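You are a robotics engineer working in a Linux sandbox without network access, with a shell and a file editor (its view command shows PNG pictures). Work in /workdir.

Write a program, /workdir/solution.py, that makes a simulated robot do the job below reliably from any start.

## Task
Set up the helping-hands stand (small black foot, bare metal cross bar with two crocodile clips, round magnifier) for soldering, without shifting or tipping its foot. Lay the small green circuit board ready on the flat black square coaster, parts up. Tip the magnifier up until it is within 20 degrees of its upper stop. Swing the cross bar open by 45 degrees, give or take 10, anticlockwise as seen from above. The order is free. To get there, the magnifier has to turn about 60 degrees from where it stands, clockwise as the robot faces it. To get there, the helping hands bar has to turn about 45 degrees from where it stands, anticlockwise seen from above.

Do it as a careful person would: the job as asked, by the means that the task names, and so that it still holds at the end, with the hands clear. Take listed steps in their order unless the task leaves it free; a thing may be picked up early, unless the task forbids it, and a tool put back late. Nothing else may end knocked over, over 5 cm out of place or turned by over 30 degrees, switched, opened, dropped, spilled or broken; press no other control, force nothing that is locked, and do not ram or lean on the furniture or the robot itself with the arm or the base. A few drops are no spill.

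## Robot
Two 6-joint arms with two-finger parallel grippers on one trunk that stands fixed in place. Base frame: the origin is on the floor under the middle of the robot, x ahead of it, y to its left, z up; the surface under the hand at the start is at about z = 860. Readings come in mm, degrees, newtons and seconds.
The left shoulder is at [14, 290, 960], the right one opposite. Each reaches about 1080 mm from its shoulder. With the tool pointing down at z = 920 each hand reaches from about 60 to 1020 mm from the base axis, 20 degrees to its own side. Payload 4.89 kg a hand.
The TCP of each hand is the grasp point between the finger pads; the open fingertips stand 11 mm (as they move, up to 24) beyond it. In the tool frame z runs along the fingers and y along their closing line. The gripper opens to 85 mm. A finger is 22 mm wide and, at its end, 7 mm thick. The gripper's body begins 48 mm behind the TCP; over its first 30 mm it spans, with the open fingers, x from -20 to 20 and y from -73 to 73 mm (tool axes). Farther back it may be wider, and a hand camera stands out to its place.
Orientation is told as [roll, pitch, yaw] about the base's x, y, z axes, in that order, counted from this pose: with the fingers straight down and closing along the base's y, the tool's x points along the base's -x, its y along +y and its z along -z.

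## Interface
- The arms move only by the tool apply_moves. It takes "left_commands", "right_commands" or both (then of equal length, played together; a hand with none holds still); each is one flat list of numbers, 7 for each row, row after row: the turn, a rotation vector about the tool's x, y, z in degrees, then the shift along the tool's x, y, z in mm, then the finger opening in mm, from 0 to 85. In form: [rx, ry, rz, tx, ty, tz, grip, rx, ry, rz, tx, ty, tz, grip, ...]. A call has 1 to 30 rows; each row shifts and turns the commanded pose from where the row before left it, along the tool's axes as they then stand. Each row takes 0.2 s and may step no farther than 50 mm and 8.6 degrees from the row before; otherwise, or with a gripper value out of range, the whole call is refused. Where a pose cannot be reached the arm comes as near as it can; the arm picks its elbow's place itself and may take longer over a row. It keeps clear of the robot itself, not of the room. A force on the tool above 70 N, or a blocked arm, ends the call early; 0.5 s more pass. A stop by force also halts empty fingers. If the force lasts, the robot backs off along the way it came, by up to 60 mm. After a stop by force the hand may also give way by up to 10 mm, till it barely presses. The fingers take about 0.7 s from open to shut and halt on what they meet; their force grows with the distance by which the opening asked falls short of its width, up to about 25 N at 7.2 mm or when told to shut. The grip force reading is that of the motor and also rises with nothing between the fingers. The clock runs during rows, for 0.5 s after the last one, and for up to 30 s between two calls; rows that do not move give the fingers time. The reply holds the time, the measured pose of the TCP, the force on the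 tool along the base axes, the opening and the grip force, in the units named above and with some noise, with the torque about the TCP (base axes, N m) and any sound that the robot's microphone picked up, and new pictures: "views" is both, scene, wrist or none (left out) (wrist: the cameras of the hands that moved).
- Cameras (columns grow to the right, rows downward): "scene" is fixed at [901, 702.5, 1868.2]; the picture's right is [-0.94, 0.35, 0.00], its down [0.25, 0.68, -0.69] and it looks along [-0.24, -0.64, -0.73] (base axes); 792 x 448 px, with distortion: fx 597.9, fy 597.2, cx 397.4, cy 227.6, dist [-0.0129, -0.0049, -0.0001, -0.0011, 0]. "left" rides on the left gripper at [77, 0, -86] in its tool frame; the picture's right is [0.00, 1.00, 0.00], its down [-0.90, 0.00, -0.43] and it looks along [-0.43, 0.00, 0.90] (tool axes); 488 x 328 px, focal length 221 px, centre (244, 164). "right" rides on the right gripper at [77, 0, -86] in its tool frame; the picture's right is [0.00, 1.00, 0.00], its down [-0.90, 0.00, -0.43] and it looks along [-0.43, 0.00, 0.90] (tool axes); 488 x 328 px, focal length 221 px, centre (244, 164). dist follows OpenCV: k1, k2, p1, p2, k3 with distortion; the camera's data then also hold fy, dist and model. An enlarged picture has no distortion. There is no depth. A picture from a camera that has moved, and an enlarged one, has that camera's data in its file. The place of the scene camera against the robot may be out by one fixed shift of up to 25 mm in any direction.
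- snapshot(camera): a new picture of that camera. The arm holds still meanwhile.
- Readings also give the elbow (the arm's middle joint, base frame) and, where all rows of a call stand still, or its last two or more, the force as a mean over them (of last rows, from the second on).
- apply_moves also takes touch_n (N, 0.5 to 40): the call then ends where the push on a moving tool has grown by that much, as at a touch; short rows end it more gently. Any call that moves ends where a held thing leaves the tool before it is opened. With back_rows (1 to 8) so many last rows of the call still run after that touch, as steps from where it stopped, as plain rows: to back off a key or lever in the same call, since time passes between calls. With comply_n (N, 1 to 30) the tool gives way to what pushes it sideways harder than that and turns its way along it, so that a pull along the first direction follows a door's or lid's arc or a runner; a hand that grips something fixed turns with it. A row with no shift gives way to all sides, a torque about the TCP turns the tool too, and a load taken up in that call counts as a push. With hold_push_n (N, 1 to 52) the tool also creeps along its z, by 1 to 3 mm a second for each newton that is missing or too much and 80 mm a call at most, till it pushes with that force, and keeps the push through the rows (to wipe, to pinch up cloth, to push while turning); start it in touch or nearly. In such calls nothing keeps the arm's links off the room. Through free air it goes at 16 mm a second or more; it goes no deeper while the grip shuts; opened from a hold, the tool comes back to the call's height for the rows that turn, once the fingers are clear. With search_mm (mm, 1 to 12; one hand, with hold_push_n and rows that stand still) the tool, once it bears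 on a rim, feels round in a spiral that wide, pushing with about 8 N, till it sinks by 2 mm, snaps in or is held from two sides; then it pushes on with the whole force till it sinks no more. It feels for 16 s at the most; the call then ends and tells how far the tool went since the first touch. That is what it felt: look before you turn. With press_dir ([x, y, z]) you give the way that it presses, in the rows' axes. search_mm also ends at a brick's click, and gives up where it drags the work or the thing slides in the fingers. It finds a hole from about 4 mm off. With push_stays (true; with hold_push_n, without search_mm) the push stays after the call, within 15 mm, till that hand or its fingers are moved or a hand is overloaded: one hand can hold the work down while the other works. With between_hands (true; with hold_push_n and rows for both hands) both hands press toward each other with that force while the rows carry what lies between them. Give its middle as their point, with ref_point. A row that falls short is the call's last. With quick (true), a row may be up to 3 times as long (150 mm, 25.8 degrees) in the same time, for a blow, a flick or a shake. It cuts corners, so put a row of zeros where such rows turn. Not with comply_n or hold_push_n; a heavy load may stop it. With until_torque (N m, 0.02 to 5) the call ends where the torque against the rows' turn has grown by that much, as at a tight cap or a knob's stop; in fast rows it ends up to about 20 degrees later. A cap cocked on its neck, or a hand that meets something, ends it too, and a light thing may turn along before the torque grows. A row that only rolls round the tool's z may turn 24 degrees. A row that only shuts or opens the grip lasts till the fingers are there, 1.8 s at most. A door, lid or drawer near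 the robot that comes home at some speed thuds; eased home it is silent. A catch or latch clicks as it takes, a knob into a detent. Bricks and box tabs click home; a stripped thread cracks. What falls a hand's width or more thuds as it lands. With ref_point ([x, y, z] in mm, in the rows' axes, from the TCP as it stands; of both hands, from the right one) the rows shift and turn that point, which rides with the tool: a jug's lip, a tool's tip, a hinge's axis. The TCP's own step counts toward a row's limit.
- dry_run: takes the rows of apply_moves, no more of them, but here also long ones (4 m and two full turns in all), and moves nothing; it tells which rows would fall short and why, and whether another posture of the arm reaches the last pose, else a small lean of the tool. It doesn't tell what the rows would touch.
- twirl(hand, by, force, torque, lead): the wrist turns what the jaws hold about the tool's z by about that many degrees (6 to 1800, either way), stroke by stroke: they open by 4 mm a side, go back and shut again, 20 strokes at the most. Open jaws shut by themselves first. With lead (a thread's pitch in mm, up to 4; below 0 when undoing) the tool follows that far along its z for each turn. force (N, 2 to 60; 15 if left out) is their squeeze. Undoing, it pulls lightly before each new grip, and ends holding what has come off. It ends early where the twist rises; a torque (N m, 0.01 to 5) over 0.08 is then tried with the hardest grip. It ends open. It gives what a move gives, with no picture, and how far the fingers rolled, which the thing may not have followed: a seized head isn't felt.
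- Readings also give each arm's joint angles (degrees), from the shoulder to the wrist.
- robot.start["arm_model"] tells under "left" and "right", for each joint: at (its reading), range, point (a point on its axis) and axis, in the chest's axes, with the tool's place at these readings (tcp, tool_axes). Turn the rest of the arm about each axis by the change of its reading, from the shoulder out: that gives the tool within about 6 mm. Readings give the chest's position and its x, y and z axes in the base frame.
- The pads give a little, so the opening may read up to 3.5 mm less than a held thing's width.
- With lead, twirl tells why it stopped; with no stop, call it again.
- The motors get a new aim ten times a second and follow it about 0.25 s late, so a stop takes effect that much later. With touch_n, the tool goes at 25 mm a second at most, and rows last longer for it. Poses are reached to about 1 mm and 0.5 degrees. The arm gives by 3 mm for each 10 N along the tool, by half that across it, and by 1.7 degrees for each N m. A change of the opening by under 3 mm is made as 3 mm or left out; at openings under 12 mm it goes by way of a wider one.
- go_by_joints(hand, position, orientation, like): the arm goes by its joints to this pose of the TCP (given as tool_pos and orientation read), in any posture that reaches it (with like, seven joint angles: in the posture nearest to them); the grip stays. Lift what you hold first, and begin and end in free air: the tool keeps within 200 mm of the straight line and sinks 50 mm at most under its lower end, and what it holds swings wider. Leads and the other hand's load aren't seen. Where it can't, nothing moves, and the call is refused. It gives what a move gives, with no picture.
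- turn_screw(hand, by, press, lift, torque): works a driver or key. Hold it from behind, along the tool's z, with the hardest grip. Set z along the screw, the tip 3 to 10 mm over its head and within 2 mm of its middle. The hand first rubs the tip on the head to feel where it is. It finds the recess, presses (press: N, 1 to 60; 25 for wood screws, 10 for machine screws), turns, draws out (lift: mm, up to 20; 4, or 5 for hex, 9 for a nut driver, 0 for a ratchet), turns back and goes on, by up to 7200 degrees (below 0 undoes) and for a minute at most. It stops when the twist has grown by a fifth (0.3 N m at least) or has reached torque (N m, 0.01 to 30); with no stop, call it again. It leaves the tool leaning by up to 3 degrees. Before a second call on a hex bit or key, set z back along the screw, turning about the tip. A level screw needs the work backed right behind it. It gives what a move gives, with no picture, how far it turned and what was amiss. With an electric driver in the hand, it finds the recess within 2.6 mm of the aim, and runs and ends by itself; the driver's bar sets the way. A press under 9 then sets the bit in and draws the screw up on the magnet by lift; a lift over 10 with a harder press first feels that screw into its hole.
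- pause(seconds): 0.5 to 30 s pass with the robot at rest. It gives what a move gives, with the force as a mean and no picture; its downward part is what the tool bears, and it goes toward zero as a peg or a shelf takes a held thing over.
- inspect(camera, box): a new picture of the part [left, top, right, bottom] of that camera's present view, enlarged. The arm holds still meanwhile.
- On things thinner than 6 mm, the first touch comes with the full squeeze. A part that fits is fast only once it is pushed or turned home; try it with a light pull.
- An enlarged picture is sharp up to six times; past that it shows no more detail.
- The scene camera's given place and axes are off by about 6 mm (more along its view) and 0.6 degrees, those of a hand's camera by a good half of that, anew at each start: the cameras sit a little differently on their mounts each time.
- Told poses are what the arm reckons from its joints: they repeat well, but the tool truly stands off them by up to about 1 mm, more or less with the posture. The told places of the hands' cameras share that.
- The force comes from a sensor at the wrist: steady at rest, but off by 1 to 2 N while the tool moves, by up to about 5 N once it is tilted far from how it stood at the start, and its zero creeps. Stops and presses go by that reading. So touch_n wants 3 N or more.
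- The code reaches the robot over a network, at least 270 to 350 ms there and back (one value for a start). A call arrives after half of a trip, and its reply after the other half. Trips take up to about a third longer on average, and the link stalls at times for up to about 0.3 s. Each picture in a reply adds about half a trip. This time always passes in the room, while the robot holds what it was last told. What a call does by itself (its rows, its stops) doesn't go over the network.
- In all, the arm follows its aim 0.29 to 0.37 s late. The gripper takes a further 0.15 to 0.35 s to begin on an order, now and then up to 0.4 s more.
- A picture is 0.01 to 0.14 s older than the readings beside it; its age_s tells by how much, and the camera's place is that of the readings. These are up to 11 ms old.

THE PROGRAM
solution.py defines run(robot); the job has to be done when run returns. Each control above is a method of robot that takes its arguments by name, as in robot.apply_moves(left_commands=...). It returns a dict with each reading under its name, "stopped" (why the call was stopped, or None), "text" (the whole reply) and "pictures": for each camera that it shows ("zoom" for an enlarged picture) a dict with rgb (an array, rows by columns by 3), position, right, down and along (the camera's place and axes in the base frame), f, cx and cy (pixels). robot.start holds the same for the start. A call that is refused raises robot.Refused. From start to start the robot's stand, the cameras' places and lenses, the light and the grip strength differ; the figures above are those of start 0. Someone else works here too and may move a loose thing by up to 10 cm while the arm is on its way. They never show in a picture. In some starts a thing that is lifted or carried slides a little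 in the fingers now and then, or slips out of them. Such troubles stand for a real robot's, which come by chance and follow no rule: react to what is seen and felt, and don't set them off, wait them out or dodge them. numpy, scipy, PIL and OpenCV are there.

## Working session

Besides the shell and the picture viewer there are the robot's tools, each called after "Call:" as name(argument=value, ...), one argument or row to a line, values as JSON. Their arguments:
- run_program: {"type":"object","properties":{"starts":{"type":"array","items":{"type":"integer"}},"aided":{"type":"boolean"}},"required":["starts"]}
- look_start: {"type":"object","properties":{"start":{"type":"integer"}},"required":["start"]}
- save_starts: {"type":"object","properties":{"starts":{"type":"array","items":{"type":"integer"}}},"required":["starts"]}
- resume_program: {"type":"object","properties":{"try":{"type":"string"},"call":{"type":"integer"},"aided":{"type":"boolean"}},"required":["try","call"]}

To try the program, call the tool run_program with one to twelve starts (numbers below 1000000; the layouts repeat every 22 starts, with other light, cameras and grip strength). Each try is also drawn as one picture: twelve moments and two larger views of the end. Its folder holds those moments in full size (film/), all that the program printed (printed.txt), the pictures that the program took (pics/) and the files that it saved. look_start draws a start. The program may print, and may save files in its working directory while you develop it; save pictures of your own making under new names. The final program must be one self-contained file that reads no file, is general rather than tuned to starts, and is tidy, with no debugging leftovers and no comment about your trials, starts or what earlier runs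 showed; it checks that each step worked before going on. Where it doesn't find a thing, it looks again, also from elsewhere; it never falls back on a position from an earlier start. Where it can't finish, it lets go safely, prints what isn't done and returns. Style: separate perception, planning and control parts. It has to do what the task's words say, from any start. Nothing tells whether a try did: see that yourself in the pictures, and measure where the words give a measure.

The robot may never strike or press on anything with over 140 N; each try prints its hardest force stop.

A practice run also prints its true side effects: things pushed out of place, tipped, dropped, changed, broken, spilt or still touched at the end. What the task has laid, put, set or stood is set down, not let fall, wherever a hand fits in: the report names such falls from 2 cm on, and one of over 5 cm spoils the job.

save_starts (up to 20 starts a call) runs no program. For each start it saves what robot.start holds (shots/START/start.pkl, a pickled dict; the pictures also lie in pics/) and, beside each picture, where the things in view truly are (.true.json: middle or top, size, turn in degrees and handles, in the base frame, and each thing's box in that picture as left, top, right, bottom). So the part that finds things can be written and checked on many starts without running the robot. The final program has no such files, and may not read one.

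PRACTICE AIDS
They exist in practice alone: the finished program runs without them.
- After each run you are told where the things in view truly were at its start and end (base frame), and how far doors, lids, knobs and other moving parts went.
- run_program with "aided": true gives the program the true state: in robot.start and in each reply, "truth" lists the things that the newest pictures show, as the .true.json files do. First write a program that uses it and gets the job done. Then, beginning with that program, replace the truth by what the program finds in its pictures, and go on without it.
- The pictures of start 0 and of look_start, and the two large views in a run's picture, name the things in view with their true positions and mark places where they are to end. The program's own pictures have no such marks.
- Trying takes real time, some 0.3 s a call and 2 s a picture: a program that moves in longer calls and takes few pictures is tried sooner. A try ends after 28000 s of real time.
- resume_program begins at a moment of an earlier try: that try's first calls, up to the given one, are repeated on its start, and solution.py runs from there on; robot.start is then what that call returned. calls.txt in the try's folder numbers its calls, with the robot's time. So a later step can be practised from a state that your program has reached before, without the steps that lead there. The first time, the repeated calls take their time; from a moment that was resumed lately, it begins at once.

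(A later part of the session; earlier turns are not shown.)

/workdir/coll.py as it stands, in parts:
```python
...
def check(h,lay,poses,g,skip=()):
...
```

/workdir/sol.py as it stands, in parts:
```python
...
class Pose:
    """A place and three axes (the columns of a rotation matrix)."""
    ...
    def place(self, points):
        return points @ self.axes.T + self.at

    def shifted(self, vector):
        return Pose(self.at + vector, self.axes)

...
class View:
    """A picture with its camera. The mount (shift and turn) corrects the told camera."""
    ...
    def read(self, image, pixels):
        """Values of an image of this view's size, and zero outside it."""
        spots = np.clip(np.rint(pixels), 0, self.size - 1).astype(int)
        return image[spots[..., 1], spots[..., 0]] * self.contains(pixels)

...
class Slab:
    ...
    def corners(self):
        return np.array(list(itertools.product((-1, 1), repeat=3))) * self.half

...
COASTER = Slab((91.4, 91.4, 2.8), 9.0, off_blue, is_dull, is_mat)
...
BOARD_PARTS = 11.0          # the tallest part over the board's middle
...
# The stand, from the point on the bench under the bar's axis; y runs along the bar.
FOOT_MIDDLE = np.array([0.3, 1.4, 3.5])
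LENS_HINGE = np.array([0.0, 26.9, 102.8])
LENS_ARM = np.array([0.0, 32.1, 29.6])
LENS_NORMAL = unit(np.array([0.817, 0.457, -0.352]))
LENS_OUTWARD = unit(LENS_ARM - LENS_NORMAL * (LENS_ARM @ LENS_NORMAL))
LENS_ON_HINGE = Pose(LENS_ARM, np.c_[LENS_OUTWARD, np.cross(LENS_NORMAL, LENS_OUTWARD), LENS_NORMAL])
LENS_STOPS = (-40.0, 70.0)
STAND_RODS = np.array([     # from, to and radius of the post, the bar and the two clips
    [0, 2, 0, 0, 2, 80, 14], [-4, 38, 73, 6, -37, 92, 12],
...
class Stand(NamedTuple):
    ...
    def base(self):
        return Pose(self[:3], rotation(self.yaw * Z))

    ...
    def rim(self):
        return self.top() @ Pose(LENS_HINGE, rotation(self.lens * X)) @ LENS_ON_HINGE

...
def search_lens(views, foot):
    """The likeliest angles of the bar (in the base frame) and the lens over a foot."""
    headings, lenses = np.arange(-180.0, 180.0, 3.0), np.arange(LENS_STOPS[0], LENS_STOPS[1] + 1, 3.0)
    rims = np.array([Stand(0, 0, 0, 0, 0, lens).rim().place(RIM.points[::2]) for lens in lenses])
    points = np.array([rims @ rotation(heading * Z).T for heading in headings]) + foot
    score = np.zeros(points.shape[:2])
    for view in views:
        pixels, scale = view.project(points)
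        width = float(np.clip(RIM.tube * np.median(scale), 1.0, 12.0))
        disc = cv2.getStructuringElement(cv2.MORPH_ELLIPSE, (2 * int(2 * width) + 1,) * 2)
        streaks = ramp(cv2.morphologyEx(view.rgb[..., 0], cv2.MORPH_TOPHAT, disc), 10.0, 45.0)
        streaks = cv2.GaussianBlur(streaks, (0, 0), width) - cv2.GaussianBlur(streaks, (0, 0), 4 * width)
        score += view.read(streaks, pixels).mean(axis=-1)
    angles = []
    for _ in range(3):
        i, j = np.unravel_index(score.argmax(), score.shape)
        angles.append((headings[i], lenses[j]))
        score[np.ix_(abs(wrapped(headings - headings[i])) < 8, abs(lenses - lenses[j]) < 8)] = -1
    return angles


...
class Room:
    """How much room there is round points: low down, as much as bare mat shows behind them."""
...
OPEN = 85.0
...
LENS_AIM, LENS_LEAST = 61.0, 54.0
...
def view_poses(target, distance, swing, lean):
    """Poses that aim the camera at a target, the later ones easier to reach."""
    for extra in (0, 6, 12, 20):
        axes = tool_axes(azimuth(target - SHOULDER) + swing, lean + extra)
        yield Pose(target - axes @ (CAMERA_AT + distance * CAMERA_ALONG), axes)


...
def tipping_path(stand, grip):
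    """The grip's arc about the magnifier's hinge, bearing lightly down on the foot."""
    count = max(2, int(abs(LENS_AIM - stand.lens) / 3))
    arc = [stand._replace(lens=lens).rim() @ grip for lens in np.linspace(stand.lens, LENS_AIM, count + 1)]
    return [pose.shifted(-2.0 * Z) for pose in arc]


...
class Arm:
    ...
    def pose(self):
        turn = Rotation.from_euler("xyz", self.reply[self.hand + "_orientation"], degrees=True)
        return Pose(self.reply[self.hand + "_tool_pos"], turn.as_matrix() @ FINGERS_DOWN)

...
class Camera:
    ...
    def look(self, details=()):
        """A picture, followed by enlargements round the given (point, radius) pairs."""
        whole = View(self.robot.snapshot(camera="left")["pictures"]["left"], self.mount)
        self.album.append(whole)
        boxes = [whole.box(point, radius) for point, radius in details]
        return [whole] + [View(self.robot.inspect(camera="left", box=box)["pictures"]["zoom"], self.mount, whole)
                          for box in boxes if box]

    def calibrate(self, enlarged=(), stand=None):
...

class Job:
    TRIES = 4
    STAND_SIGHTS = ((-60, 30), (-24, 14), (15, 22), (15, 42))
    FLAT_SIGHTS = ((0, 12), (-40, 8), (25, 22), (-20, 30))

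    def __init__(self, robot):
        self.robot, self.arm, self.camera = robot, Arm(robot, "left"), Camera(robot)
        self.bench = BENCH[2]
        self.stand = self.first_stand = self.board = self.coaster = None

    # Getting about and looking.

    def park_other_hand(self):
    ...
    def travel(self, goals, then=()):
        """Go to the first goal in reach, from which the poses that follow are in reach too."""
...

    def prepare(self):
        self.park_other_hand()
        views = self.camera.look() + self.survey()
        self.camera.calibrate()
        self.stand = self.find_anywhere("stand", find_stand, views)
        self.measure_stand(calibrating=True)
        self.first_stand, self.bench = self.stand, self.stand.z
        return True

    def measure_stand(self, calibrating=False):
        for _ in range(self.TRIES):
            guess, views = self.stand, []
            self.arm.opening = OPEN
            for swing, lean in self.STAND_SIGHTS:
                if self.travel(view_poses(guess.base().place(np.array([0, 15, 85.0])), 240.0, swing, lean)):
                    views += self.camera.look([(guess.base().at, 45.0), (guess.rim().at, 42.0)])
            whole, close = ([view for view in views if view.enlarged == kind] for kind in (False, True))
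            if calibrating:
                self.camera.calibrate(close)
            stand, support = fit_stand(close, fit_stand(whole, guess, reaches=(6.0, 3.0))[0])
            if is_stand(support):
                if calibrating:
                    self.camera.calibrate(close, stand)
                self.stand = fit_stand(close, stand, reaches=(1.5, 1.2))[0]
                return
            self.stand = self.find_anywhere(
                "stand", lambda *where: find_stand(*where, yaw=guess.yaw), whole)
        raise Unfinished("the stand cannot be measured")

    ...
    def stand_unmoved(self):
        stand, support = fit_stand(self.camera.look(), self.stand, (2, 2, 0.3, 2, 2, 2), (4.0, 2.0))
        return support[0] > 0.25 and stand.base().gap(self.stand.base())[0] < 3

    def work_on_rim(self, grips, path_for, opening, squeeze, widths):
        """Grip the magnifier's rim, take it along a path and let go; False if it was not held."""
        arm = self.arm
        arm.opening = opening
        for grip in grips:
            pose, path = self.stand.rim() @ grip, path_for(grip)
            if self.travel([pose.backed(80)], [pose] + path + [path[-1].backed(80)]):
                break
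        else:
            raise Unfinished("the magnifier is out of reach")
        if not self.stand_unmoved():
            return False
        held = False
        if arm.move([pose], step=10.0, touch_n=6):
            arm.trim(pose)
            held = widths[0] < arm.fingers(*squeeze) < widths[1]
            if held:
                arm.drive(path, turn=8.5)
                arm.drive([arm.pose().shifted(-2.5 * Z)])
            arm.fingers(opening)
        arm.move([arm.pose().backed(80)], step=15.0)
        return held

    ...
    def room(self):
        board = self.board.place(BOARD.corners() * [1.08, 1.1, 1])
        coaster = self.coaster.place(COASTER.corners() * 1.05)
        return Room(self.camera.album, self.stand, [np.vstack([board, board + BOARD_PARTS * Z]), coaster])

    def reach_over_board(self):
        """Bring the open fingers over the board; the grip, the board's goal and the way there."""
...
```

```bash
cd /workdir && python3 - <<'E'
s=open('sol.py').read()
def rep(a,b):
    global s
    assert s.count(a)==1,a
    s=s.replace(a,b)
rep('''LENS_ON_HINGE = Pose(LENS_ARM, np.c_[LENS_OUTWARD, np.cross(LENS_NORMAL, LENS_OUTWARD), LENS_NORMAL])
''','''LENS_ON_HINGE = Pose(LENS_ARM,
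                     np.c_[LENS_OUTWARD, np.cross(LENS_NORMAL, LENS_OUTWARD), LENS_NORMAL])
''')
rep('''    headings, lenses = np.arange(-180.0, 180.0, 3.0), np.arange(LENS_STOPS[0], LENS_STOPS[1] + 1, 3.0)
''','''    headings = np.arange(-180.0, 180.0, 3.0)
    lenses = np.arange(LENS_STOPS[0], LENS_STOPS[1] + 1, 3.0)
''')
rep('''        streaks = cv2.GaussianBlur(streaks, (0, 0), width) - cv2.GaussianBlur(streaks, (0, 0), 4 * width)
        score += view.read(streaks, pixels).mean(axis=-1)
''','''        near, around = (cv2.GaussianBlur(streaks, (0, 0), blur) for blur in (width, 4 * width))
        score += view.read(near - around, pixels).mean(axis=-1)
''')
rep('''    arc = [stand._replace(lens=lens).rim() @ grip for lens in np.linspace(stand.lens, LENS_AIM, count + 1)]
    return [pose.shifted(-2.0 * Z) for pose in arc]
''','''    return [(stand._replace(lens=lens).rim() @ grip).shifted(-2.0 * Z)
            for lens in np.linspace(stand.lens, LENS_AIM, count + 1)]
''')
rep('''        return [whole] + [View(self.robot.inspect(camera="left", box=box)["pictures"]["zoom"], self.mount, whole)
                          for box in boxes if box]
''','''        replies = [self.robot.inspect(camera="left", box=box) for box in boxes if box]
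        return [whole] + [View(reply["pictures"]["zoom"], self.mount, whole) for reply in replies]
''')
rep('''            guess, views = self.stand, []
            self.arm.opening = OPEN
            for swing, lean in self.STAND_SIGHTS:
                if self.travel(view_poses(guess.base().place(np.array([0, 15, 85.0])), 240.0, swing, lean)):
                    views += self.camera.look([(guess.base().at, 45.0), (guess.rim().at, 42.0)])
            whole, close = ([view for view in views if view.enlarged == kind] for kind in (False, True))
''','''            guess, views = self.stand, []
            self.arm.opening = OPEN
            for swing, lean in self.STAND_SIGHTS:
                if self.travel(view_poses(guess.base().place(STAND_MIDDLE), 240.0, swing, lean)):
                    views += self.camera.look([(guess.base().at, 45.0), (guess.rim().at, 42.0)])
            whole = [view for view in views if not view.enlarged]
            close = [view for view in views if view.enlarged]
''')
rep('''FOOT_MIDDLE = np.array([0.3, 1.4, 3.5])
''','''STAND_MIDDLE = np.array([0.0, 15.0, 85.0])
FOOT_MIDDLE = np.array([0.3, 1.4, 3.5])
''')
rep('''        coaster = self.coaster.place(COASTER.corners() * 1.05)
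        return Room(self.camera.album, self.stand, [np.vstack([board, board + BOARD_PARTS * Z]), coaster])
''','''        coaster = self.coaster.place(COASTER.corners() * 1.05)
        return Room(self.camera.album, self.stand,
                    [np.vstack([board, board + BOARD_PARTS * Z]), coaster])
''')
rep('''        arm = self.arm
        grip, goal, path = self.reach_over_board()
''','''        arm = self.arm
        if not self.stand_unmoved():
            self.measure_stand()
        grip, goal, path = self.reach_over_board()
''')
rep('''class Job:
    TRIES = 4
''','''class Job:
    """The three steps, each with its check. A sight is a swing of the heading and a lean."""

    TRIES = 4
''')
rep('''    def prepare(self):
''','''    def prepare(self):
        """Make room, calibrate the camera and note how the stand stands."""
''')
rep('''    def measure_stand(self, calibrating=False):
''','''    def measure_stand(self, calibrating=False):
        """The stand's place and angles, from close views of where it was last."""
''')
rep('''        """Grip the magnifier's rim, take it along a path and let go; False if it was not held."""
''','''        """Grip the magnifier's rim and take it along a path; False if it was not held.

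        The fingers open while they still bear lightly down, so the foot is never unloaded.
        """
''')
open('sol.py','w').write(s)
E
awk 'length>100{print FNR": "$0}' sol.py; python3 -m pyflakes sol.py 2>&1 | head; wc -l sol.py; cp sol.py solution.py
```

```text
python3.13: No module named pyflakes
1091 sol.py
```

Call:
run_program(
  starts=[101,102,103,104,105,106,107,108,109,110],
)

```text
start 101: the program ran to its end; ended at 206 s after 150 calls; force stops 0; side effects: none; picture: runs/021_start101/film.png
truly, at the start (base frame, mm): green circuit board middle [725.0, -80.0, 867.0], turned -90.0 degrees; circuit board coaster middle [872.0, 103.0, 861.0], turned -57.0 degrees; magnifier middle [850.0, 18.0, 992.0], turned to -0.0 degrees (shut -40.0, open 70.0); helping hands bar middle [842.0, -31.0, 942.0], turned to 0.0 degrees (shut -90.0, open 90.0); laptop lid middle [678.0, -323.0, 985.0], turned to 101.8 degrees (shut 0.0, open 135.0); fn key middle [524.0, -216.0, 871.0], slid to -0.0 (shut 0.0, open 1.0); menu key middle [524.0, -235.0, 871.0], slid to -0.0 (shut 0.0, open 1.0); ctrl key middle [525.0, -194.0, 871.0], slid to -0.0 (shut 0.0, open 1.0); z key middle [544.0, -235.0, 871.0], slid to -0.0 (shut 0.0, open 1.0); shift key middle [544.0, -204.0, 871.0], slid to -0.0 (shut 0.0, open 1.0); alt key middle [524.0, -254.0, 871.0], slid to -0.0 (shut 0.0, open 1.0); x key middle [544.0, -254.0, 871.0], slid to -0.0 (shut 0.0, open 1.0); a key middle [563.0, -226.0, 871.0], slid to -0.0 (shut 0.0, open 1.0); caps key middle [564.0, -199.0, 871.0], slid to -0.0 (shut 0.0, open 1.0); s key middle [563.0, -245.0, 871.0], slid to -0.0 (shut 0.0, open 1.0); c key middle [543.0, -274.0, 871.0], slid to -0.0 (shut 0.0,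 open 1.0)
truly, at the end (base frame, mm): green circuit board middle [871.0, 102.0, 870.0], turned -57.0 degrees; circuit board coaster middle [872.0, 103.0, 861.0], turned -57.0 degrees; magnifier middle [833.0, -27.0, 1004.0], turned to 63.4 degrees (shut -40.0, open 70.0); helping hands bar middle [836.0, -34.0, 942.0], turned to 44.7 degrees (shut -90.0, open 90.0); emergency stop button middle [656.0, 223.0, 925.0], slid to 0.0 (shut 0.0, open 5.0); fume extractor switch middle [795.0, 249.0, 949.0], turned to -12.0 degrees (shut -12.0, open 12.0); emergency stop switch middle [656.0, 223.0, 887.0], turned -96.0 degrees; fume extractor middle [748.0, 294.0, 930.0], turned -51.0 degrees; rig wire middle [645.0, 150.0, 879.0]; rig wire middle [731.0, 116.0, 901.0]; motor rig switch middle [633.0, 175.0, 873.0], turned to -12.0 degrees (shut -12.0, open 12.0); rig wire middle [568.0, 147.0, 879.0]; rig wire middle [563.0, 148.0, 879.0]; rig wire middle [579.0, 126.0, 877.0]; rocker switch middle [633.0, 175.0, 866.0], turned -50.0 degrees; rig wire middle [617.0, 183.0, 867.0]
truly, parts that move: magnifier turns from -40 (shut) to 70 (open) degrees: -0 at the start, -0 to 63.5 on the way, 63.4 at the end; helping hands bar turns from -90 (shut) to 90 (open) degrees: 0 at the start, -0.2 to 44.7 on the way, 44.7 at the end; laptop lid turns from 0 (shut) to 135 (open) degrees: 101.8 at the start, 101.8 to 101.8 on the way, 101.8 at the end; fn key slides from 0 (shut) to 1 (open) mm: -0 at the start, -0 to -0 on the way, -0 at the end; menu key slides from 0 (shut) to 1 (open) mm: -0 at the start, -0 to -0 on the way, -0 at the end; ctrl key slides from 0 (shut) to 1 (open) mm: -0 at the start, -0 to -0 on the way, -0 at the end; z key slides from 0 (shut) to 1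 (open) mm: -0 at the start, -0 to -0 on the way, -0 at the end; shift key slides from 0 (shut) to 1 (open) mm: -0 at the start, -0 to -0 on the way, -0 at the end
Done.

start 102: the program ran to its end; ended at 235 s after 172 calls; force stops 0; side effects: none; picture: runs/021_start102/film.png
truly, at the start (base frame, mm): green circuit board middle [675.0, -130.0, 867.0], turned -90.0 degrees; circuit board coaster middle [822.0, 53.0, 861.0], turned -57.0 degrees; magnifier middle [800.0, -32.0, 992.0], turned to -0.0 degrees (shut -40.0, open 70.0); helping hands bar middle [792.0, -81.0, 942.0], turned to 0.0 degrees (shut -90.0, open 90.0); laptop lid middle [628.0, -373.0, 985.0], turned to 101.8 degrees (shut 0.0, open 135.0); current knob middle [872.0, -304.0, 1232.0], turned to 120.0 degrees (shut 0.0, open 300.0); voltage knob middle [872.0, -256.0, 1232.0], turned to 30.0 degrees (shut 0.0, open 300.0); four key middle [552.0, -319.0, 871.0], slid to -0.0 (shut 0.0, open 1.0); r key middle [532.0, -329.0, 871.0], slid to -0.0 (shut 0.0, open 1.0); e key middle [532.0, -309.0, 871.0], slid to -0.0 (shut 0.0, open 1.0); five key middle [552.0, -339.0, 871.0], slid to -0.0 (shut 0.0, open 1.0); three key middle [552.0, -300.0, 871.0], slid to -0.0 (shut 0.0, open 1.0); function key middle [568.0, -323.0, 871.0], slid to -0.0 (shut 0.0, open 1.0); t key middle [532.0, -348.0, 871.0], slid to -0.0 (shut 0.0, open 1.0); function key middle [568.0, -303.0, 871.0], slid to -0.0 (shut 0.0, open 1.0); d key middle [513.0, -314.0, 871.0], slid to -0.0 (shut 0.0, open 1.0)
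truly, at the end (base frame, mm): green circuit board middle [821.0, 53.0, 870.0], turned -57.0 degrees; circuit board coaster middle [822.0, 53.0, 861.0], turned -57.0 degrees; magnifier middle [785.0, -80.0, 1004.0], turned to 65.7 degrees (shut -40.0, open 70.0); helping hands bar middle [788.0, -85.0, 942.0], turned to 41.9 degrees (shut -90.0, open 90.0); emergency stop button middle [606.0, 173.0, 925.0], slid to 0.0 (shut 0.0, open 5.0); fume extractor switch middle [745.0, 199.0, 949.0], turned to -12.0 degrees (shut -12.0, open 12.0); fume extractor middle [698.0, 244.0, 930.0], turned -51.0 degrees; emergency stop switch middle [606.0, 173.0, 887.0], turned -96.0 degrees; temperature dial middle [919.0, 140.0, 1223.0], turned to 60.0 degrees (shut 0.0, open 300.0); rig wire middle [681.0, 66.0, 901.0]; rig wire middle [595.0, 100.0, 879.0]; encoder wire middle [687.0, 80.0, 887.0]; motor rig switch middle [583.0, 125.0, 873.0], turned to -12.0 degrees (shut -12.0, open 12.0); soldering station switch middle [921.0, 128.0, 1276.0], turned to -12.0 degrees (shut -12.0, open 12.0); rocker switch middle [583.0, 125.0, 866.0], turned -50.0 degrees; wired three-way connector middle [573.0, 169.0, 864.0], turned -18.0 degrees
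truly, parts that move: magnifier turns from -40 (shut) to 70 (open) degrees: -0 at the start, -0.1 to 66 on the way, 65.7 at the end; helping hands bar turns from -90 (shut) to 90 (open) degrees: 0 at the start, -0.5 to 41.9 on the way, 41.9 at the end; laptop lid turns from 0 (shut) to 135 (open) degrees: 101.8 at the start, 101.8 to 101.8 on the way, 101.8 at the end; current knob turns from 0 (shut) to 300 (open) degrees: 120 at the start, 120 to 120 on the way, 120 at the end; voltage knob turns from 0 (shut) to 300 (open) degrees: 30 at the start, 30 to 30 on the way, 30 at the end; four key slides from 0 (shut) to 1 (open) mm: -0 at the start, -0 to -0 on the way, -0 at the end; r key slides from 0 (shut) to 1 (open) mm: -0 at the start, -0 to -0 on the way, -0 at the end; e key slides from 0 (shut) to 1 (open) mm: -0 at the start, -0 to -0 on the way, -0 at the end
Done.

start 103: the program ran to its end; ended at 208 s after 150 calls; force stops 0; side effects: none; picture: runs/021_start103/film.png
truly, at the start (base frame, mm): green circuit board middle [725.0, -30.0, 867.0], turned -90.0 degrees; circuit board coaster middle [872.0, 153.0, 861.0], turned -57.0 degrees; magnifier middle [850.0, 68.0, 992.0], turned to -0.0 degrees (shut -40.0, open 70.0); helping hands bar middle [842.0, 19.0, 942.0], turned to 0.0 degrees (shut -90.0, open 90.0); laptop lid middle [678.0, -273.0, 985.0], turned to 101.8 degrees (shut 0.0, open 135.0); alt key middle [524.0, -204.0, 871.0], slid to -0.0 (shut 0.0, open 1.0); c key middle [543.0, -224.0, 871.0], slid to -0.0 (shut 0.0, open 1.0); v key middle [543.0, -243.0, 871.0], slid to -0.0 (shut 0.0, open 1.0); space key middle [524.0, -262.0, 871.0], slid to -0.0 (shut 0.0, open 1.0); x key middle [544.0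, -204.0, 871.0], slid to -0.0 (shut 0.0, open 1.0); menu key middle [524.0, -185.0, 871.0], slid to -0.0 (shut 0.0, open 1.0); b key middle [543.0, -262.0, 871.0], slid to -0.0 (shut 0.0, open 1.0); f key middle [563.0, -233.0, 871.0], slid to -0.0 (shut 0.0, open 1.0); z key middle [544.0, -185.0, 871.0], slid to -0.0 (shut 0.0, open 1.0); d key middle [563.0, -214.0, 871.0], slid to -0.0 (shut 0.0, open 1.0); g key middle [563.0, -253.0, 871.0], slid to -0.0 (shut 0.0, open 1.0)
truly, at the end (base frame, mm): green circuit board middle [872.0, 153.0, 870.0], turned -57.0 degrees; circuit board coaster middle [872.0, 153.0, 861.0], turned -57.0 degrees; magnifier middle [833.0, 22.0, 1004.0], turned to 64.2 degrees (shut -40.0, open 70.0); helping hands bar middle [837.0, 16.0, 942.0], turned to 44.7 degrees (shut -90.0, open 90.0); emergency stop button middle [656.0, 273.0, 925.0], slid to 0.0 (shut 0.0, open 5.0); rig wire middle [731.0, 166.0, 901.0]; rig wire middle [588.0, 48.0, 916.0]; rig wire middle [647.0, 53.0, 909.0]; rig wire middle [645.0, 200.0, 879.0]; rig wire middle [652.0, 49.0, 908.0]; rig wire middle [585.0, 56.0, 905.0]; rig wire middle [579.0, 176.0, 877.0]; fume extractor switch middle [795.0, 299.0, 949.0], turned to -12.0 degrees (shut -12.0, open 12.0); rig wire middle [568.0, 197.0, 879.0]; rig wire middle [646.0, 39.0, 905.0]; rig wire middle [563.0, 198.0, 879.0]
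truly, parts that move: magnifier turns from -40 (shut) to 70 (open) degrees: -0 at the start, -0 to 64.3 on the way, 64.2 at the end; helping hands bar turns from -90 (shut) to 90 (open) degrees: 0 at the start, -0.1 to 44.7 on the way, 44.7 at the end; laptop lid turns from 0 (shut) to 135 (open) degrees: 101.8 at the start, 101.8 to 101.8 on the way, 101.8 at the end; alt key slides from 0 (shut) to 1 (open) mm: -0 at the start, -0 to -0 on the way, -0 at the end; c key slides from 0 (shut) to 1 (open) mm: -0 at the start, -0 to -0 on the way, -0 at the end; v key slides from 0 (shut) to 1 (open) mm: -0 at the start, -0 to -0 on the way, -0 at the end; space key slides from 0 (shut) to 1 (open) mm: -0 at the start, -0 to -0 on the way, -0 at the end; x key slides from 0 (shut) to 1 (open) mm: -0 at the start, -0 to -0 on the way, -0 at the end
Done.

start 104: the program ran to its end; ended at 214 s after 150 calls; force stops 0; side effects: none; picture: runs/021_start104/film.png
truly, at the start (base frame, mm): green circuit board middle [725.0, -130.0, 867.0], turned -90.0 degrees; circuit board coaster middle [872.0, 53.0, 861.0], turned -57.0 degrees; magnifier middle [850.0, -32.0, 992.0], turned to -0.0 degrees (shut -40.0, open 70.0); helping hands bar middle [842.0, -81.0, 942.0], turned to 0.0 degrees (shut -90.0, open 90.0); laptop lid middle [678.0, -373.0, 985.0], turned to 101.8 degrees (shut 0.0, open 135.0); a key middle [563.0, -276.0, 871.0], slid to -0.0 (shut 0.0, open 1.0); s key middle [563.0, -295.0, 871.0], slid to -0.0 (shut 0.0, open 1.0); z key middle [544.0, -285.0, 871.0], slid to -0.0 (shut 0.0, open 1.0); gear motor middle [519.0, 166.0, 872.0], turned 97.0 degrees; encoder wire middle [529.0, 117.0, 871.0]; q key middle [583.0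, -271.0, 871.0], slid to -0.0 (shut 0.0, open 1.0); w key middle [583.0, -290.0, 871.0], slid to -0.0 (shut 0.0, open 1.0); caps key middle [564.0, -249.0, 871.0], slid to -0.0 (shut 0.0, open 1.0); shift key middle [544.0, -254.0, 871.0], slid to -0.0 (shut 0.0, open 1.0); rig wire middle [563.0, 98.0, 879.0]; x key middle [544.0, -304.0, 871.0], slid to -0.0 (shut 0.0, open 1.0)
truly, at the end (base frame, mm): green circuit board middle [872.0, 53.0, 870.0], turned -57.0 degrees; circuit board coaster middle [872.0, 53.0, 861.0], turned -57.0 degrees; magnifier middle [833.0, -77.0, 1004.0], turned to 62.3 degrees (shut -40.0, open 70.0); helping hands bar middle [837.0, -84.0, 942.0], turned to 44.4 degrees (shut -90.0, open 90.0); emergency stop button middle [656.0, 173.0, 925.0], slid to 0.0 (shut 0.0, open 5.0); fume extractor switch middle [795.0, 199.0, 949.0], turned to -12.0 degrees (shut -12.0, open 12.0); fume extractor middle [748.0, 244.0, 930.0], turned -51.0 degrees; emergency stop switch middle [656.0, 173.0, 887.0], turned -96.0 degrees; extractor fan middle [760.0, 253.0, 921.0], turned to 0.0 degrees (shut 0.0, open 360.0); fuse holder middle [580.0, 218.0, 876.0], turned -20.0 degrees; motor rig switch middle [633.0, 125.0, 873.0], turned to -12.0 degrees (shut -12.0, open 12.0); connector lever middle [637.0, 200.0, 869.0], turned to -0.0 degrees (shut 0.0, open 85.0); rig wire middle [645.0, 100.0, 879.0]; connector lever middle [617.0, 208.0, 869.0], turned to -0.0 degrees (shut 0.0, open 85.0); standing screwdriver middle [612.0, 335.0, 929.0], turned -65.0 degrees; wired three-way connector middle [623.0, 169.0, 864.0], turned -18.0 degrees
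truly, parts that move: magnifier turns from -40 (shut) to 70 (open) degrees: -0 at the start, -0.4 to 62.3 on the way, 62.3 at the end; helping hands bar turns from -90 (shut) to 90 (open) degrees: 0 at the start, 0 to 44.4 on the way, 44.4 at the end; laptop lid turns from 0 (shut) to 135 (open) degrees: 101.8 at the start, 101.8 to 101.8 on the way, 101.8 at the end; a key slides from 0 (shut) to 1 (open) mm: -0 at the start, -0 to -0 on the way, -0 at the end; s key slides from 0 (shut) to 1 (open) mm: -0 at the start, -0 to -0 on the way, -0 at the end; z key slides from 0 (shut) to 1 (open) mm: -0 at the start, -0 to -0 on the way, -0 at the end; q key slides from 0 (shut) to 1 (open) mm: -0 at the start, -0 to -0 on the way, -0 at the end; w key slides from 0 (shut) to 1 (open) mm: -0 at the start, -0 to -0 on the way, -0 at the end
Done.

start 105: the program ran to its end; ended at 203 s after 150 calls; force stops 0; side effects: none; picture: runs/021_start105/film.png
truly, at the start (base frame, mm): green circuit board middle [725.0, -80.0, 867.0], turned -90.0 degrees; circuit board coaster middle [872.0, 103.0, 861.0], turned -57.0 degrees; magnifier middle [850.0, 18.0, 992.0], turned to -0.0 degrees (shut -40.0, open 70.0); helping hands bar middle [842.0, -31.0, 942.0], turned to 0.0 degrees (shut -90.0, open 90.0); laptop lid middle [678.0, -323.0, 985.0], turned to 101.8 degrees (shut 0.0, open 135.0); ctrl key middle [525.0, -194.0, 871.0], slid to -0.0 (shut 0.0, open 1.0); shift key middle [544.0, -204.0, 871.0], slid to -0.0 (shut 0.0, open 1.0); fn key middle [524.0, -216.0, 871.0], slid to -0.0 (shut 0.0, open 1.0); caps key middle [564.0, -199.0, 871.0], slid to -0.0 (shut 0.0, open 1.0); menu key middle [524.0, -235.0, 871.0], slid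 to -0.0 (shut 0.0, open 1.0); z key middle [544.0, -235.0, 871.0], slid to -0.0 (shut 0.0, open 1.0); a key middle [563.0, -226.0, 871.0], slid to -0.0 (shut 0.0, open 1.0); tab key middle [583.0, -197.0, 871.0], slid to -0.0 (shut 0.0, open 1.0); q key middle [583.0, -221.0, 871.0], slid to -0.0 (shut 0.0, open 1.0); alt key middle [524.0, -254.0, 871.0], slid to -0.0 (shut 0.0, open 1.0); s key middle [563.0, -245.0, 871.0], slid to -0.0 (shut 0.0, open 1.0)
truly, at the end (base frame, mm): green circuit board middle [872.0, 103.0, 870.0], turned -57.0 degrees; circuit board coaster middle [872.0, 103.0, 861.0], turned -57.0 degrees; magnifier middle [831.0, -25.0, 1005.0], turned to 59.9 degrees (shut -40.0, open 70.0); helping hands bar middle [836.0, -34.0, 942.0], turned to 44.6 degrees (shut -90.0, open 90.0); emergency stop button middle [656.0, 223.0, 925.0], slid to 0.0 (shut 0.0, open 5.0); fume extractor switch middle [795.0, 249.0, 949.0], turned to -12.0 degrees (shut -12.0, open 12.0); emergency stop switch middle [656.0, 223.0, 887.0], turned -96.0 degrees; fume extractor middle [748.0, 294.0, 930.0], turned -51.0 degrees; rig wire middle [645.0, 150.0, 879.0]; rig wire middle [731.0, 116.0, 901.0]; motor rig switch middle [633.0, 175.0, 873.0], turned to -12.0 degrees (shut -12.0, open 12.0); rig wire middle [568.0, 147.0, 879.0]; rig wire middle [563.0, 148.0, 879.0]; rig wire middle [579.0, 126.0, 877.0]; rocker switch middle [633.0, 175.0, 866.0], turned -50.0 degrees; rig wire middle [617.0, 183.0, 867.0]
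truly, parts that move: magnifier turns from -40 (shut) to 70 (open) degrees: -0 at the start, -1.4 to 60 on the way, 59.9 at the end; helping hands bar turns from -90 (shut) to 90 (open) degrees: 0 at the start, 0 to 44.6 on the way, 44.6 at the end; laptop lid turns from 0 (shut) to 135 (open) degrees: 101.8 at the start, 101.8 to 101.8 on the way, 101.8 at the end; ctrl key slides from 0 (shut) to 1 (open) mm: -0 at the start, -0 to -0 on the way, -0 at the end; shift key slides from 0 (shut) to 1 (open) mm: -0 at the start, -0 to -0 on the way, -0 at the end; fn key slides from 0 (shut) to 1 (open) mm: -0 at the start, -0 to -0 on the way, -0 at the end; caps key slides from 0 (shut) to 1 (open) mm: -0 at the start, -0 to -0 on the way, -0 at the end; menu key slides from 0 (shut) to 1 (open) mm: -0 at the start, -0 to -0 on the way, -0 at the end
Done.

start 106: the program ran to its end; ended at 241 s after 173 calls; force stops 0; side effects: none; picture: runs/021_start106/film.png
truly, at the start (base frame, mm): green circuit board middle [675.0, -130.0, 867.0], turned -90.0 degrees; circuit board coaster middle [822.0, 53.0, 861.0], turned -57.0 degrees; magnifier middle [800.0, -32.0, 992.0], turned to -0.0 degrees (shut -40.0, open 70.0); helping hands bar middle [792.0, -81.0, 942.0], turned to 0.0 degrees (shut -90.0, open 90.0); laptop lid middle [628.0, -373.0, 985.0], turned to 101.8 degrees (shut 0.0, open 135.0); emergency stop button middle [606.0, 173.0, 925.0], slid to 0.0 (shut 0.0, open 5.0); f key middle [513.0, -333.0, 871.0], slid to -0.0 (shut 0.0, open 1.0); r key middle [532.0, -329.0, 871.0], slid to -0.0 (shut 0.0, open 1.0); d key middle [513.0, -314.0, 871.0], slid to -0.0 (shut 0.0, open 1.0); e key middle [532.0, -309.0,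 871.0], slid to -0.0 (shut 0.0, open 1.0); t key middle [532.0, -348.0, 871.0], slid to -0.0 (shut 0.0, open 1.0); c key middle [493.0, -324.0, 871.0], slid to -0.0 (shut 0.0, open 1.0); g key middle [513.0, -353.0, 871.0], slid to -0.0 (shut 0.0, open 1.0); s key middle [513.0, -295.0, 871.0], slid to -0.0 (shut 0.0, open 1.0); four key middle [552.0, -319.0, 871.0], slid to -0.0 (shut 0.0, open 1.0); v key middle [493.0, -343.0, 871.0], slid to -0.0 (shut 0.0, open 1.0)
truly, at the end (base frame, mm): green circuit board middle [822.0, 54.0, 870.0], turned -57.0 degrees; circuit board coaster middle [822.0, 53.0, 861.0], turned -57.0 degrees; magnifier middle [783.0, -78.0, 1004.0], turned to 63.5 degrees (shut -40.0, open 70.0); helping hands bar middle [786.0, -85.0, 942.0], turned to 45.3 degrees (shut -90.0, open 90.0); emergency stop button middle [606.0, 173.0, 925.0], slid to 0.0 (shut 0.0, open 5.0); fume extractor switch middle [745.0, 199.0, 949.0], turned to -12.0 degrees (shut -12.0, open 12.0); fume extractor middle [698.0, 244.0, 930.0], turned -51.0 degrees; emergency stop switch middle [606.0, 173.0, 887.0], turned -96.0 degrees; temperature dial middle [919.0, 140.0, 1223.0], turned to 60.0 degrees (shut 0.0, open 300.0); rig wire middle [681.0, 66.0, 901.0]; rig wire middle [595.0, 100.0, 879.0]; encoder wire middle [687.0, 80.0, 887.0]; motor rig switch middle [583.0, 125.0, 873.0], turned to -12.0 degrees (shut -12.0, open 12.0); wired inline connector middle [577.0, 204.0, 864.0], turned -114.0 degrees; rocker switch middle [583.0, 125.0, 866.0], turned -50.0 degrees; wired three-way connector middle [573.0, 169.0, 864.0], turned -18.0 degrees
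truly, parts that move: magnifier turns from -40 (shut) to 70 (open) degrees: -0 at the start, -0.1 to 63.5 on the way, 63.5 at the end; helping hands bar turns from -90 (shut) to 90 (open) degrees: 0 at the start, 0 to 45.3 on the way, 45.3 at the end; laptop lid turns from 0 (shut) to 135 (open) degrees: 101.8 at the start, 101.8 to 101.8 on the way, 101.8 at the end; emergency stop button slides from 0 (shut) to 5 (open) mm: 0 at the start, 0 to 0 on the way, 0 at the end; f key slides from 0 (shut) to 1 (open) mm: -0 at the start, -0 to -0 on the way, -0 at the end; r key slides from 0 (shut) to 1 (open) mm: -0 at the start, -0 to -0 on the way, -0 at the end; d key slides from 0 (shut) to 1 (open) mm: -0 at the start, -0 to -0 on the way, -0 at the end; e key slides from 0 (shut) to 1 (open) mm: -0 at the start, -0 to -0 on the way, -0 at the end
Done.

start 107: the program ran to its end; ended at 216 s after 150 calls; force stops 0; side effects: none; picture: runs/021_start107/film.png
truly, at the start (base frame, mm): green circuit board middle [725.0, -30.0, 867.0], turned -90.0 degrees; circuit board coaster middle [872.0, 153.0, 861.0], turned -57.0 degrees; magnifier middle [850.0, 68.0, 992.0], turned to -0.0 degrees (shut -40.0, open 70.0); helping hands bar middle [842.0, 19.0, 942.0], turned to 0.0 degrees (shut -90.0, open 90.0); laptop lid middle [678.0, -273.0, 985.0], turned to 101.8 degrees (shut 0.0, open 135.0); alt key middle [524.0, -204.0, 871.0], slid to -0.0 (shut 0.0, open 1.0); c key middle [543.0, -224.0, 871.0], slid to -0.0 (shut 0.0, open 1.0); x key middle [544.0, -204.0, 871.0], slid to -0.0 (shut 0.0, open 1.0); v key middle [543.0, -243.0, 871.0], slid to -0.0 (shut 0.0, open 1.0); menu key middle [524.0, -185.0, 871.0], slid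 to -0.0 (shut 0.0, open 1.0); space key middle [524.0, -262.0, 871.0], slid to -0.0 (shut 0.0, open 1.0); z key middle [544.0, -185.0, 871.0], slid to -0.0 (shut 0.0, open 1.0); d key middle [563.0, -214.0, 871.0], slid to -0.0 (shut 0.0, open 1.0); f key middle [563.0, -233.0, 871.0], slid to -0.0 (shut 0.0, open 1.0); b key middle [543.0, -262.0, 871.0], slid to -0.0 (shut 0.0, open 1.0); s key middle [563.0, -195.0, 871.0], slid to -0.0 (shut 0.0, open 1.0)
truly, at the end (base frame, mm): green circuit board middle [872.0, 154.0, 870.0], turned -57.0 degrees; circuit board coaster middle [872.0, 153.0, 861.0], turned -57.0 degrees; magnifier middle [833.0, 23.0, 1004.0], turned to 62.0 degrees (shut -40.0, open 70.0); helping hands bar middle [837.0, 16.0, 942.0], turned to 43.9 degrees (shut -90.0, open 90.0); emergency stop button middle [656.0, 273.0, 925.0], slid to 0.0 (shut 0.0, open 5.0); rig wire middle [731.0, 166.0, 901.0]; rig wire middle [588.0, 48.0, 916.0]; rig wire middle [647.0, 53.0, 909.0]; rig wire middle [645.0, 200.0, 879.0]; rig wire middle [652.0, 49.0, 908.0]; rig wire middle [585.0, 56.0, 905.0]; rig wire middle [579.0, 176.0, 877.0]; rig wire middle [568.0, 197.0, 879.0]; rig wire middle [563.0, 198.0, 879.0]; fume extractor switch middle [795.0, 299.0, 949.0], turned to -12.0 degrees (shut -12.0, open 12.0); rig wire middle [646.0, 39.0, 905.0]
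truly, parts that move: magnifier turns from -40 (shut) to 70 (open) degrees: -0 at the start, -0.4 to 62 on the way, 62 at the end; helping hands bar turns from -90 (shut) to 90 (open) degrees: 0 at the start, 0 to 43.9 on the way, 43.9 at the end; laptop lid turns from 0 (shut) to 135 (open) degrees: 101.8 at the start, 101.8 to 101.8 on the way, 101.8 at the end; alt key slides from 0 (shut) to 1 (open) mm: -0 at the start, -0 to -0 on the way, -0 at the end; c key slides from 0 (shut) to 1 (open) mm: -0 at the start, -0 to -0 on the way, -0 at the end; x key slides from 0 (shut) to 1 (open) mm: -0 at the start, -0 to -0 on the way, -0 at the end; v key slides from 0 (shut) to 1 (open) mm: -0 at the start, -0 to -0 on the way, -0 at the end; menu key slides from 0 (shut) to 1 (open) mm: -0 at the start, -0 to -0 on the way, -0 at the end
Done.

start 108: the program ran to its end; ended at 210 s after 150 calls; force stops 0; side effects: none; picture: runs/021_start108/film.png
truly, at the start (base frame, mm): green circuit board middle [675.0, -130.0, 867.0], turned -90.0 degrees; circuit board coaster middle [822.0, 53.0, 861.0], turned -57.0 degrees; magnifier middle [800.0, -32.0, 992.0], turned to -0.0 degrees (shut -40.0, open 70.0); helping hands bar middle [792.0, -81.0, 942.0], turned to 0.0 degrees (shut -90.0, open 90.0); laptop lid middle [628.0, -373.0, 985.0], turned to 101.8 degrees (shut 0.0, open 135.0); emergency stop button middle [606.0, 173.0, 925.0], slid to 0.0 (shut 0.0, open 5.0); three key middle [552.0, -300.0, 871.0], slid to -0.0 (shut 0.0, open 1.0); function key middle [568.0, -303.0, 871.0], slid to -0.0 (shut 0.0, open 1.0); two key middle [552.0, -281.0, 871.0], slid to -0.0 (shut 0.0, open 1.0); function key middle [568.0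, -283.0, 871.0], slid to -0.0 (shut 0.0, open 1.0); four key middle [552.0, -319.0, 871.0], slid to -0.0 (shut 0.0, open 1.0); w key middle [533.0, -290.0, 871.0], slid to -0.0 (shut 0.0, open 1.0); e key middle [532.0, -309.0, 871.0], slid to -0.0 (shut 0.0, open 1.0); function key middle [568.0, -323.0, 871.0], slid to -0.0 (shut 0.0, open 1.0); q key middle [533.0, -271.0, 871.0], slid to -0.0 (shut 0.0, open 1.0); one key middle [552.0, -261.0, 871.0], slid to -0.0 (shut 0.0, open 1.0)
truly, at the end (base frame, mm): green circuit board middle [822.0, 52.0, 870.0], turned -57.0 degrees; circuit board coaster middle [822.0, 53.0, 861.0], turned -57.0 degrees; magnifier middle [781.0, -76.0, 1005.0], turned to 61.2 degrees (shut -40.0, open 70.0); helping hands bar middle [786.0, -84.0, 942.0], turned to 45.2 degrees (shut -90.0, open 90.0); emergency stop button middle [606.0, 173.0, 925.0], slid to 0.0 (shut 0.0, open 5.0); fume extractor switch middle [745.0, 199.0, 949.0], turned to -12.0 degrees (shut -12.0, open 12.0); fume extractor middle [698.0, 244.0, 930.0], turned -51.0 degrees; emergency stop switch middle [606.0, 173.0, 887.0], turned -96.0 degrees; temperature dial middle [919.0, 140.0, 1223.0], turned to 60.0 degrees (shut 0.0, open 300.0); rig wire middle [681.0, 66.0, 901.0]; rig wire middle [595.0, 100.0, 879.0]; encoder wire middle [687.0, 80.0, 887.0]; motor rig switch middle [583.0, 125.0, 873.0], turned to -12.0 degrees (shut -12.0, open 12.0); soldering station switch middle [921.0, 128.0, 1276.0], turned to -12.0 degrees (shut -12.0, open 12.0); rocker switch middle [583.0, 125.0, 866.0], turned -50.0 degrees; wired three-way connector middle [573.0, 169.0, 864.0], turned -18.0 degrees
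truly, parts that move: magnifier turns from -40 (shut) to 70 (open) degrees: -0 at the start, -1 to 61.5 on the way, 61.2 at the end; helping hands bar turns from -90 (shut) to 90 (open) degrees: 0 at the start, 0 to 45.2 on the way, 45.2 at the end; laptop lid turns from 0 (shut) to 135 (open) degrees: 101.8 at the start, 101.8 to 101.8 on the way, 101.8 at the end; emergency stop button slides from 0 (shut) to 5 (open) mm: 0 at the start, 0 to 0 on the way, 0 at the end; three key slides from 0 (shut) to 1 (open) mm: -0 at the start, -0 to -0 on the way, -0 at the end; function key slides from 0 (shut) to 1 (open) mm: -0 at the start, -0 to -0 on the way, -0 at the end; two key slides from 0 (shut) to 1 (open) mm: -0 at the start, -0 to -0 on the way, -0 at the end; four key slides from 0 (shut) to 1 (open) mm: -0 at the start, -0 to -0 on the way, -0 at the end
Done.

start 109: the program ran to its end; ended at 202 s after 148 calls; force stops 0; side effects: none; picture: runs/021_start109/film.png
truly, at the start (base frame, mm): green circuit board middle [725.0, -30.0, 867.0], turned -90.0 degrees; circuit board coaster middle [871.0, 153.0, 861.0], turned -57.0 degrees; magnifier middle [850.0, 68.0, 992.0], turned to -0.0 degrees (shut -40.0, open 70.0); helping hands bar middle [842.0, 19.0, 942.0], turned to 0.0 degrees (shut -90.0, open 90.0); emergency stop button middle [656.0, 273.0, 925.0], slid to 0.0 (shut 0.0, open 5.0); gear motor middle [519.0, 266.0, 872.0], turned 97.0 degrees; rig wire middle [563.0, 198.0, 879.0]; encoder wire middle [529.0, 217.0, 871.0]; encoder wire middle [527.0, 223.0, 868.0]; rig wire middle [568.0, 197.0, 879.0]; fuse holder middle [580.0, 318.0, 876.0], turned -20.0 degrees; wired five-way connector middle [552.0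, 227.0, 864.0], turned -96.0 degrees; rig wire middle [579.0, 176.0, 877.0]; wired two-way connector middle [543.0, 321.0, 864.0], turned 80.0 degrees; rig wire middle [541.0, 332.0, 863.0]; rig wire middle [593.0, 217.0, 868.0]
truly, at the end (base frame, mm): green circuit board middle [872.0, 154.0, 870.0], turned -57.0 degrees; circuit board coaster middle [871.0, 153.0, 861.0], turned -57.0 degrees; magnifier middle [833.0, 22.0, 1004.0], turned to 63.7 degrees (shut -40.0, open 70.0); helping hands bar middle [836.0, 16.0, 942.0], turned to 45.0 degrees (shut -90.0, open 90.0); emergency stop button middle [656.0, 273.0, 925.0], slid to 0.0 (shut 0.0, open 5.0); rig wire middle [731.0, 166.0, 901.0]; rig wire middle [588.0, 48.0, 916.0]; rig wire middle [647.0, 53.0, 909.0]; rig wire middle [645.0, 200.0, 879.0]; rig wire middle [652.0, 49.0, 908.0]; rig wire middle [585.0, 56.0, 905.0]; rig wire middle [579.0, 176.0, 877.0]; rig wire middle [646.0, 40.0, 905.0]; fume extractor switch middle [795.0, 299.0, 949.0], turned to -12.0 degrees (shut -12.0, open 12.0); rig wire middle [568.0, 197.0, 879.0]; rig wire middle [563.0, 198.0, 879.0]
truly, parts that move: magnifier turns from -40 (shut) to 70 (open) degrees: -0 at the start, -0.4 to 63.8 on the way, 63.7 at the end; helping hands bar turns from -90 (shut) to 90 (open) degrees: 0 at the start, 0 to 45 on the way, 45 at the end; emergency stop button slides from 0 (shut) to 5 (open) mm: 0 at the start, 0 to 0 on the way, 0 at the end; fume extractor switch turns from -12 (shut) to 12 (open) degrees: -12 at the start, -12 to -12 on the way, -12 at the end; temperature dial turns from 0 (shut) to 300 (open) degrees: 60 at the start, 60 to 60 on the way, 60 at the end; crocodile clip jaw turns from 0 (shut) to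 25 (open) degrees: -0 at the start, -0 to -0 on the way, -0 at the end; crocodile clip turns from -50 (shut) to 50 (open) degrees: -0 at the start, -0.1 to -0 on the way, -0.1 at the end; crocodile clip jaw turns from 0 (shut) to 25 (open) degrees: -0 at the start, -0 to -0 on the way, -0 at the end
Done.

start 110: the program ran to its end; ended at 217 s after 150 calls; force stops 0; side effects: none; picture: runs/021_start110/film.png
truly, at the start (base frame, mm): green circuit board middle [725.0, -130.0, 867.0], turned -90.0 degrees; circuit board coaster middle [872.0, 53.0, 861.0], turned -57.0 degrees; magnifier middle [850.0, -32.0, 992.0], turned to -0.0 degrees (shut -40.0, open 70.0); helping hands bar middle [842.0, -81.0, 942.0], turned to 0.0 degrees (shut -90.0, open 90.0); laptop lid middle [678.0, -373.0, 985.0], turned to 101.8 degrees (shut 0.0, open 135.0); ctrl key middle [525.0, -244.0, 871.0], slid to -0.0 (shut 0.0, open 1.0); fn key middle [524.0, -266.0, 871.0], slid to -0.0 (shut 0.0, open 1.0); shift key middle [544.0, -254.0, 871.0], slid to -0.0 (shut 0.0, open 1.0); menu key middle [524.0, -285.0, 871.0], slid to -0.0 (shut 0.0, open 1.0); caps key middle [564.0, -249.0, 871.0], slid to -0.0 (shut 0.0, open 1.0); z key middle [544.0, -285.0, 871.0], slid to -0.0 (shut 0.0, open 1.0); a key middle [563.0, -276.0, 871.0], slid to -0.0 (shut 0.0, open 1.0); tab key middle [583.0, -247.0, 871.0], slid to -0.0 (shut 0.0, open 1.0); alt key middle [524.0, -304.0, 871.0], slid to -0.0 (shut 0.0, open 1.0); x key middle [544.0, -304.0, 871.0], slid to -0.0 (shut 0.0, open 1.0); q key middle [583.0, -271.0, 871.0], slid to -0.0 (shut 0.0, open 1.0)
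truly, at the end (base frame, mm): green circuit board middle [871.0, 53.0, 870.0], turned -57.0 degrees; circuit board coaster middle [872.0, 53.0, 861.0], turned -57.0 degrees; magnifier middle [832.0, -77.0, 1004.0], turned to 62.4 degrees (shut -40.0, open 70.0); helping hands bar middle [836.0, -84.0, 942.0], turned to 44.3 degrees (shut -90.0, open 90.0); emergency stop button middle [656.0, 173.0, 925.0], slid to 0.0 (shut 0.0, open 5.0); fume extractor switch middle [795.0, 199.0, 949.0], turned to -12.0 degrees (shut -12.0, open 12.0); fume extractor middle [748.0, 244.0, 930.0], turned -51.0 degrees; emergency stop switch middle [656.0, 173.0, 887.0], turned -96.0 degrees; extractor fan middle [760.0, 253.0, 921.0], turned to 0.0 degrees (shut 0.0, open 360.0); fuse holder middle [580.0, 218.0, 876.0], turned -20.0 degrees; motor rig switch middle [633.0, 125.0, 873.0], turned to -12.0 degrees (shut -12.0, open 12.0); connector lever middle [629.0, 170.0, 869.0], turned to -0.0 degrees (shut 0.0, open 85.0); connector lever middle [624.0, 172.0, 869.0], turned to -0.0 degrees (shut 0.0, open 85.0); rig wire middle [645.0, 100.0, 879.0]; connector lever middle [637.0, 200.0, 869.0], turned to -0.0 degrees (shut 0.0, open 85.0); connector lever middle [617.0, 208.0, 869.0], turned to -0.0 degrees (shut 0.0, open 85.0)
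truly, parts that move: magnifier turns from -40 (shut) to 70 (open) degrees: -0 at the start, -0.1 to 62.5 on the way, 62.4 at the end; helping hands bar turns from -90 (shut) to 90 (open) degrees: 0 at the start, -0.1 to 44.3 on the way, 44.3 at the end; laptop lid turns from 0 (shut) to 135 (open) degrees: 101.8 at the start, 101.8 to 101.8 on the way, 101.8 at the end; ctrl key slides from 0 (shut) to 1 (open) mm: -0 at the start, -0 to -0 on the way, -0 at the end; fn key slides from 0 (shut) to 1 (open) mm: -0 at the start, -0 to -0 on the way, -0 at the end; shift key slides from 0 (shut) to 1 (open) mm: -0 at the start, -0 to -0 on the way, -0 at the end; menu key slides from 0 (shut) to 1 (open) mm: -0 at the start, -0 to -0 on the way, -0 at the end; caps key slides from 0 (shut) to 1 (open) mm: -0 at the start, -0 to -0 on the way, -0 at the end
Done.
```

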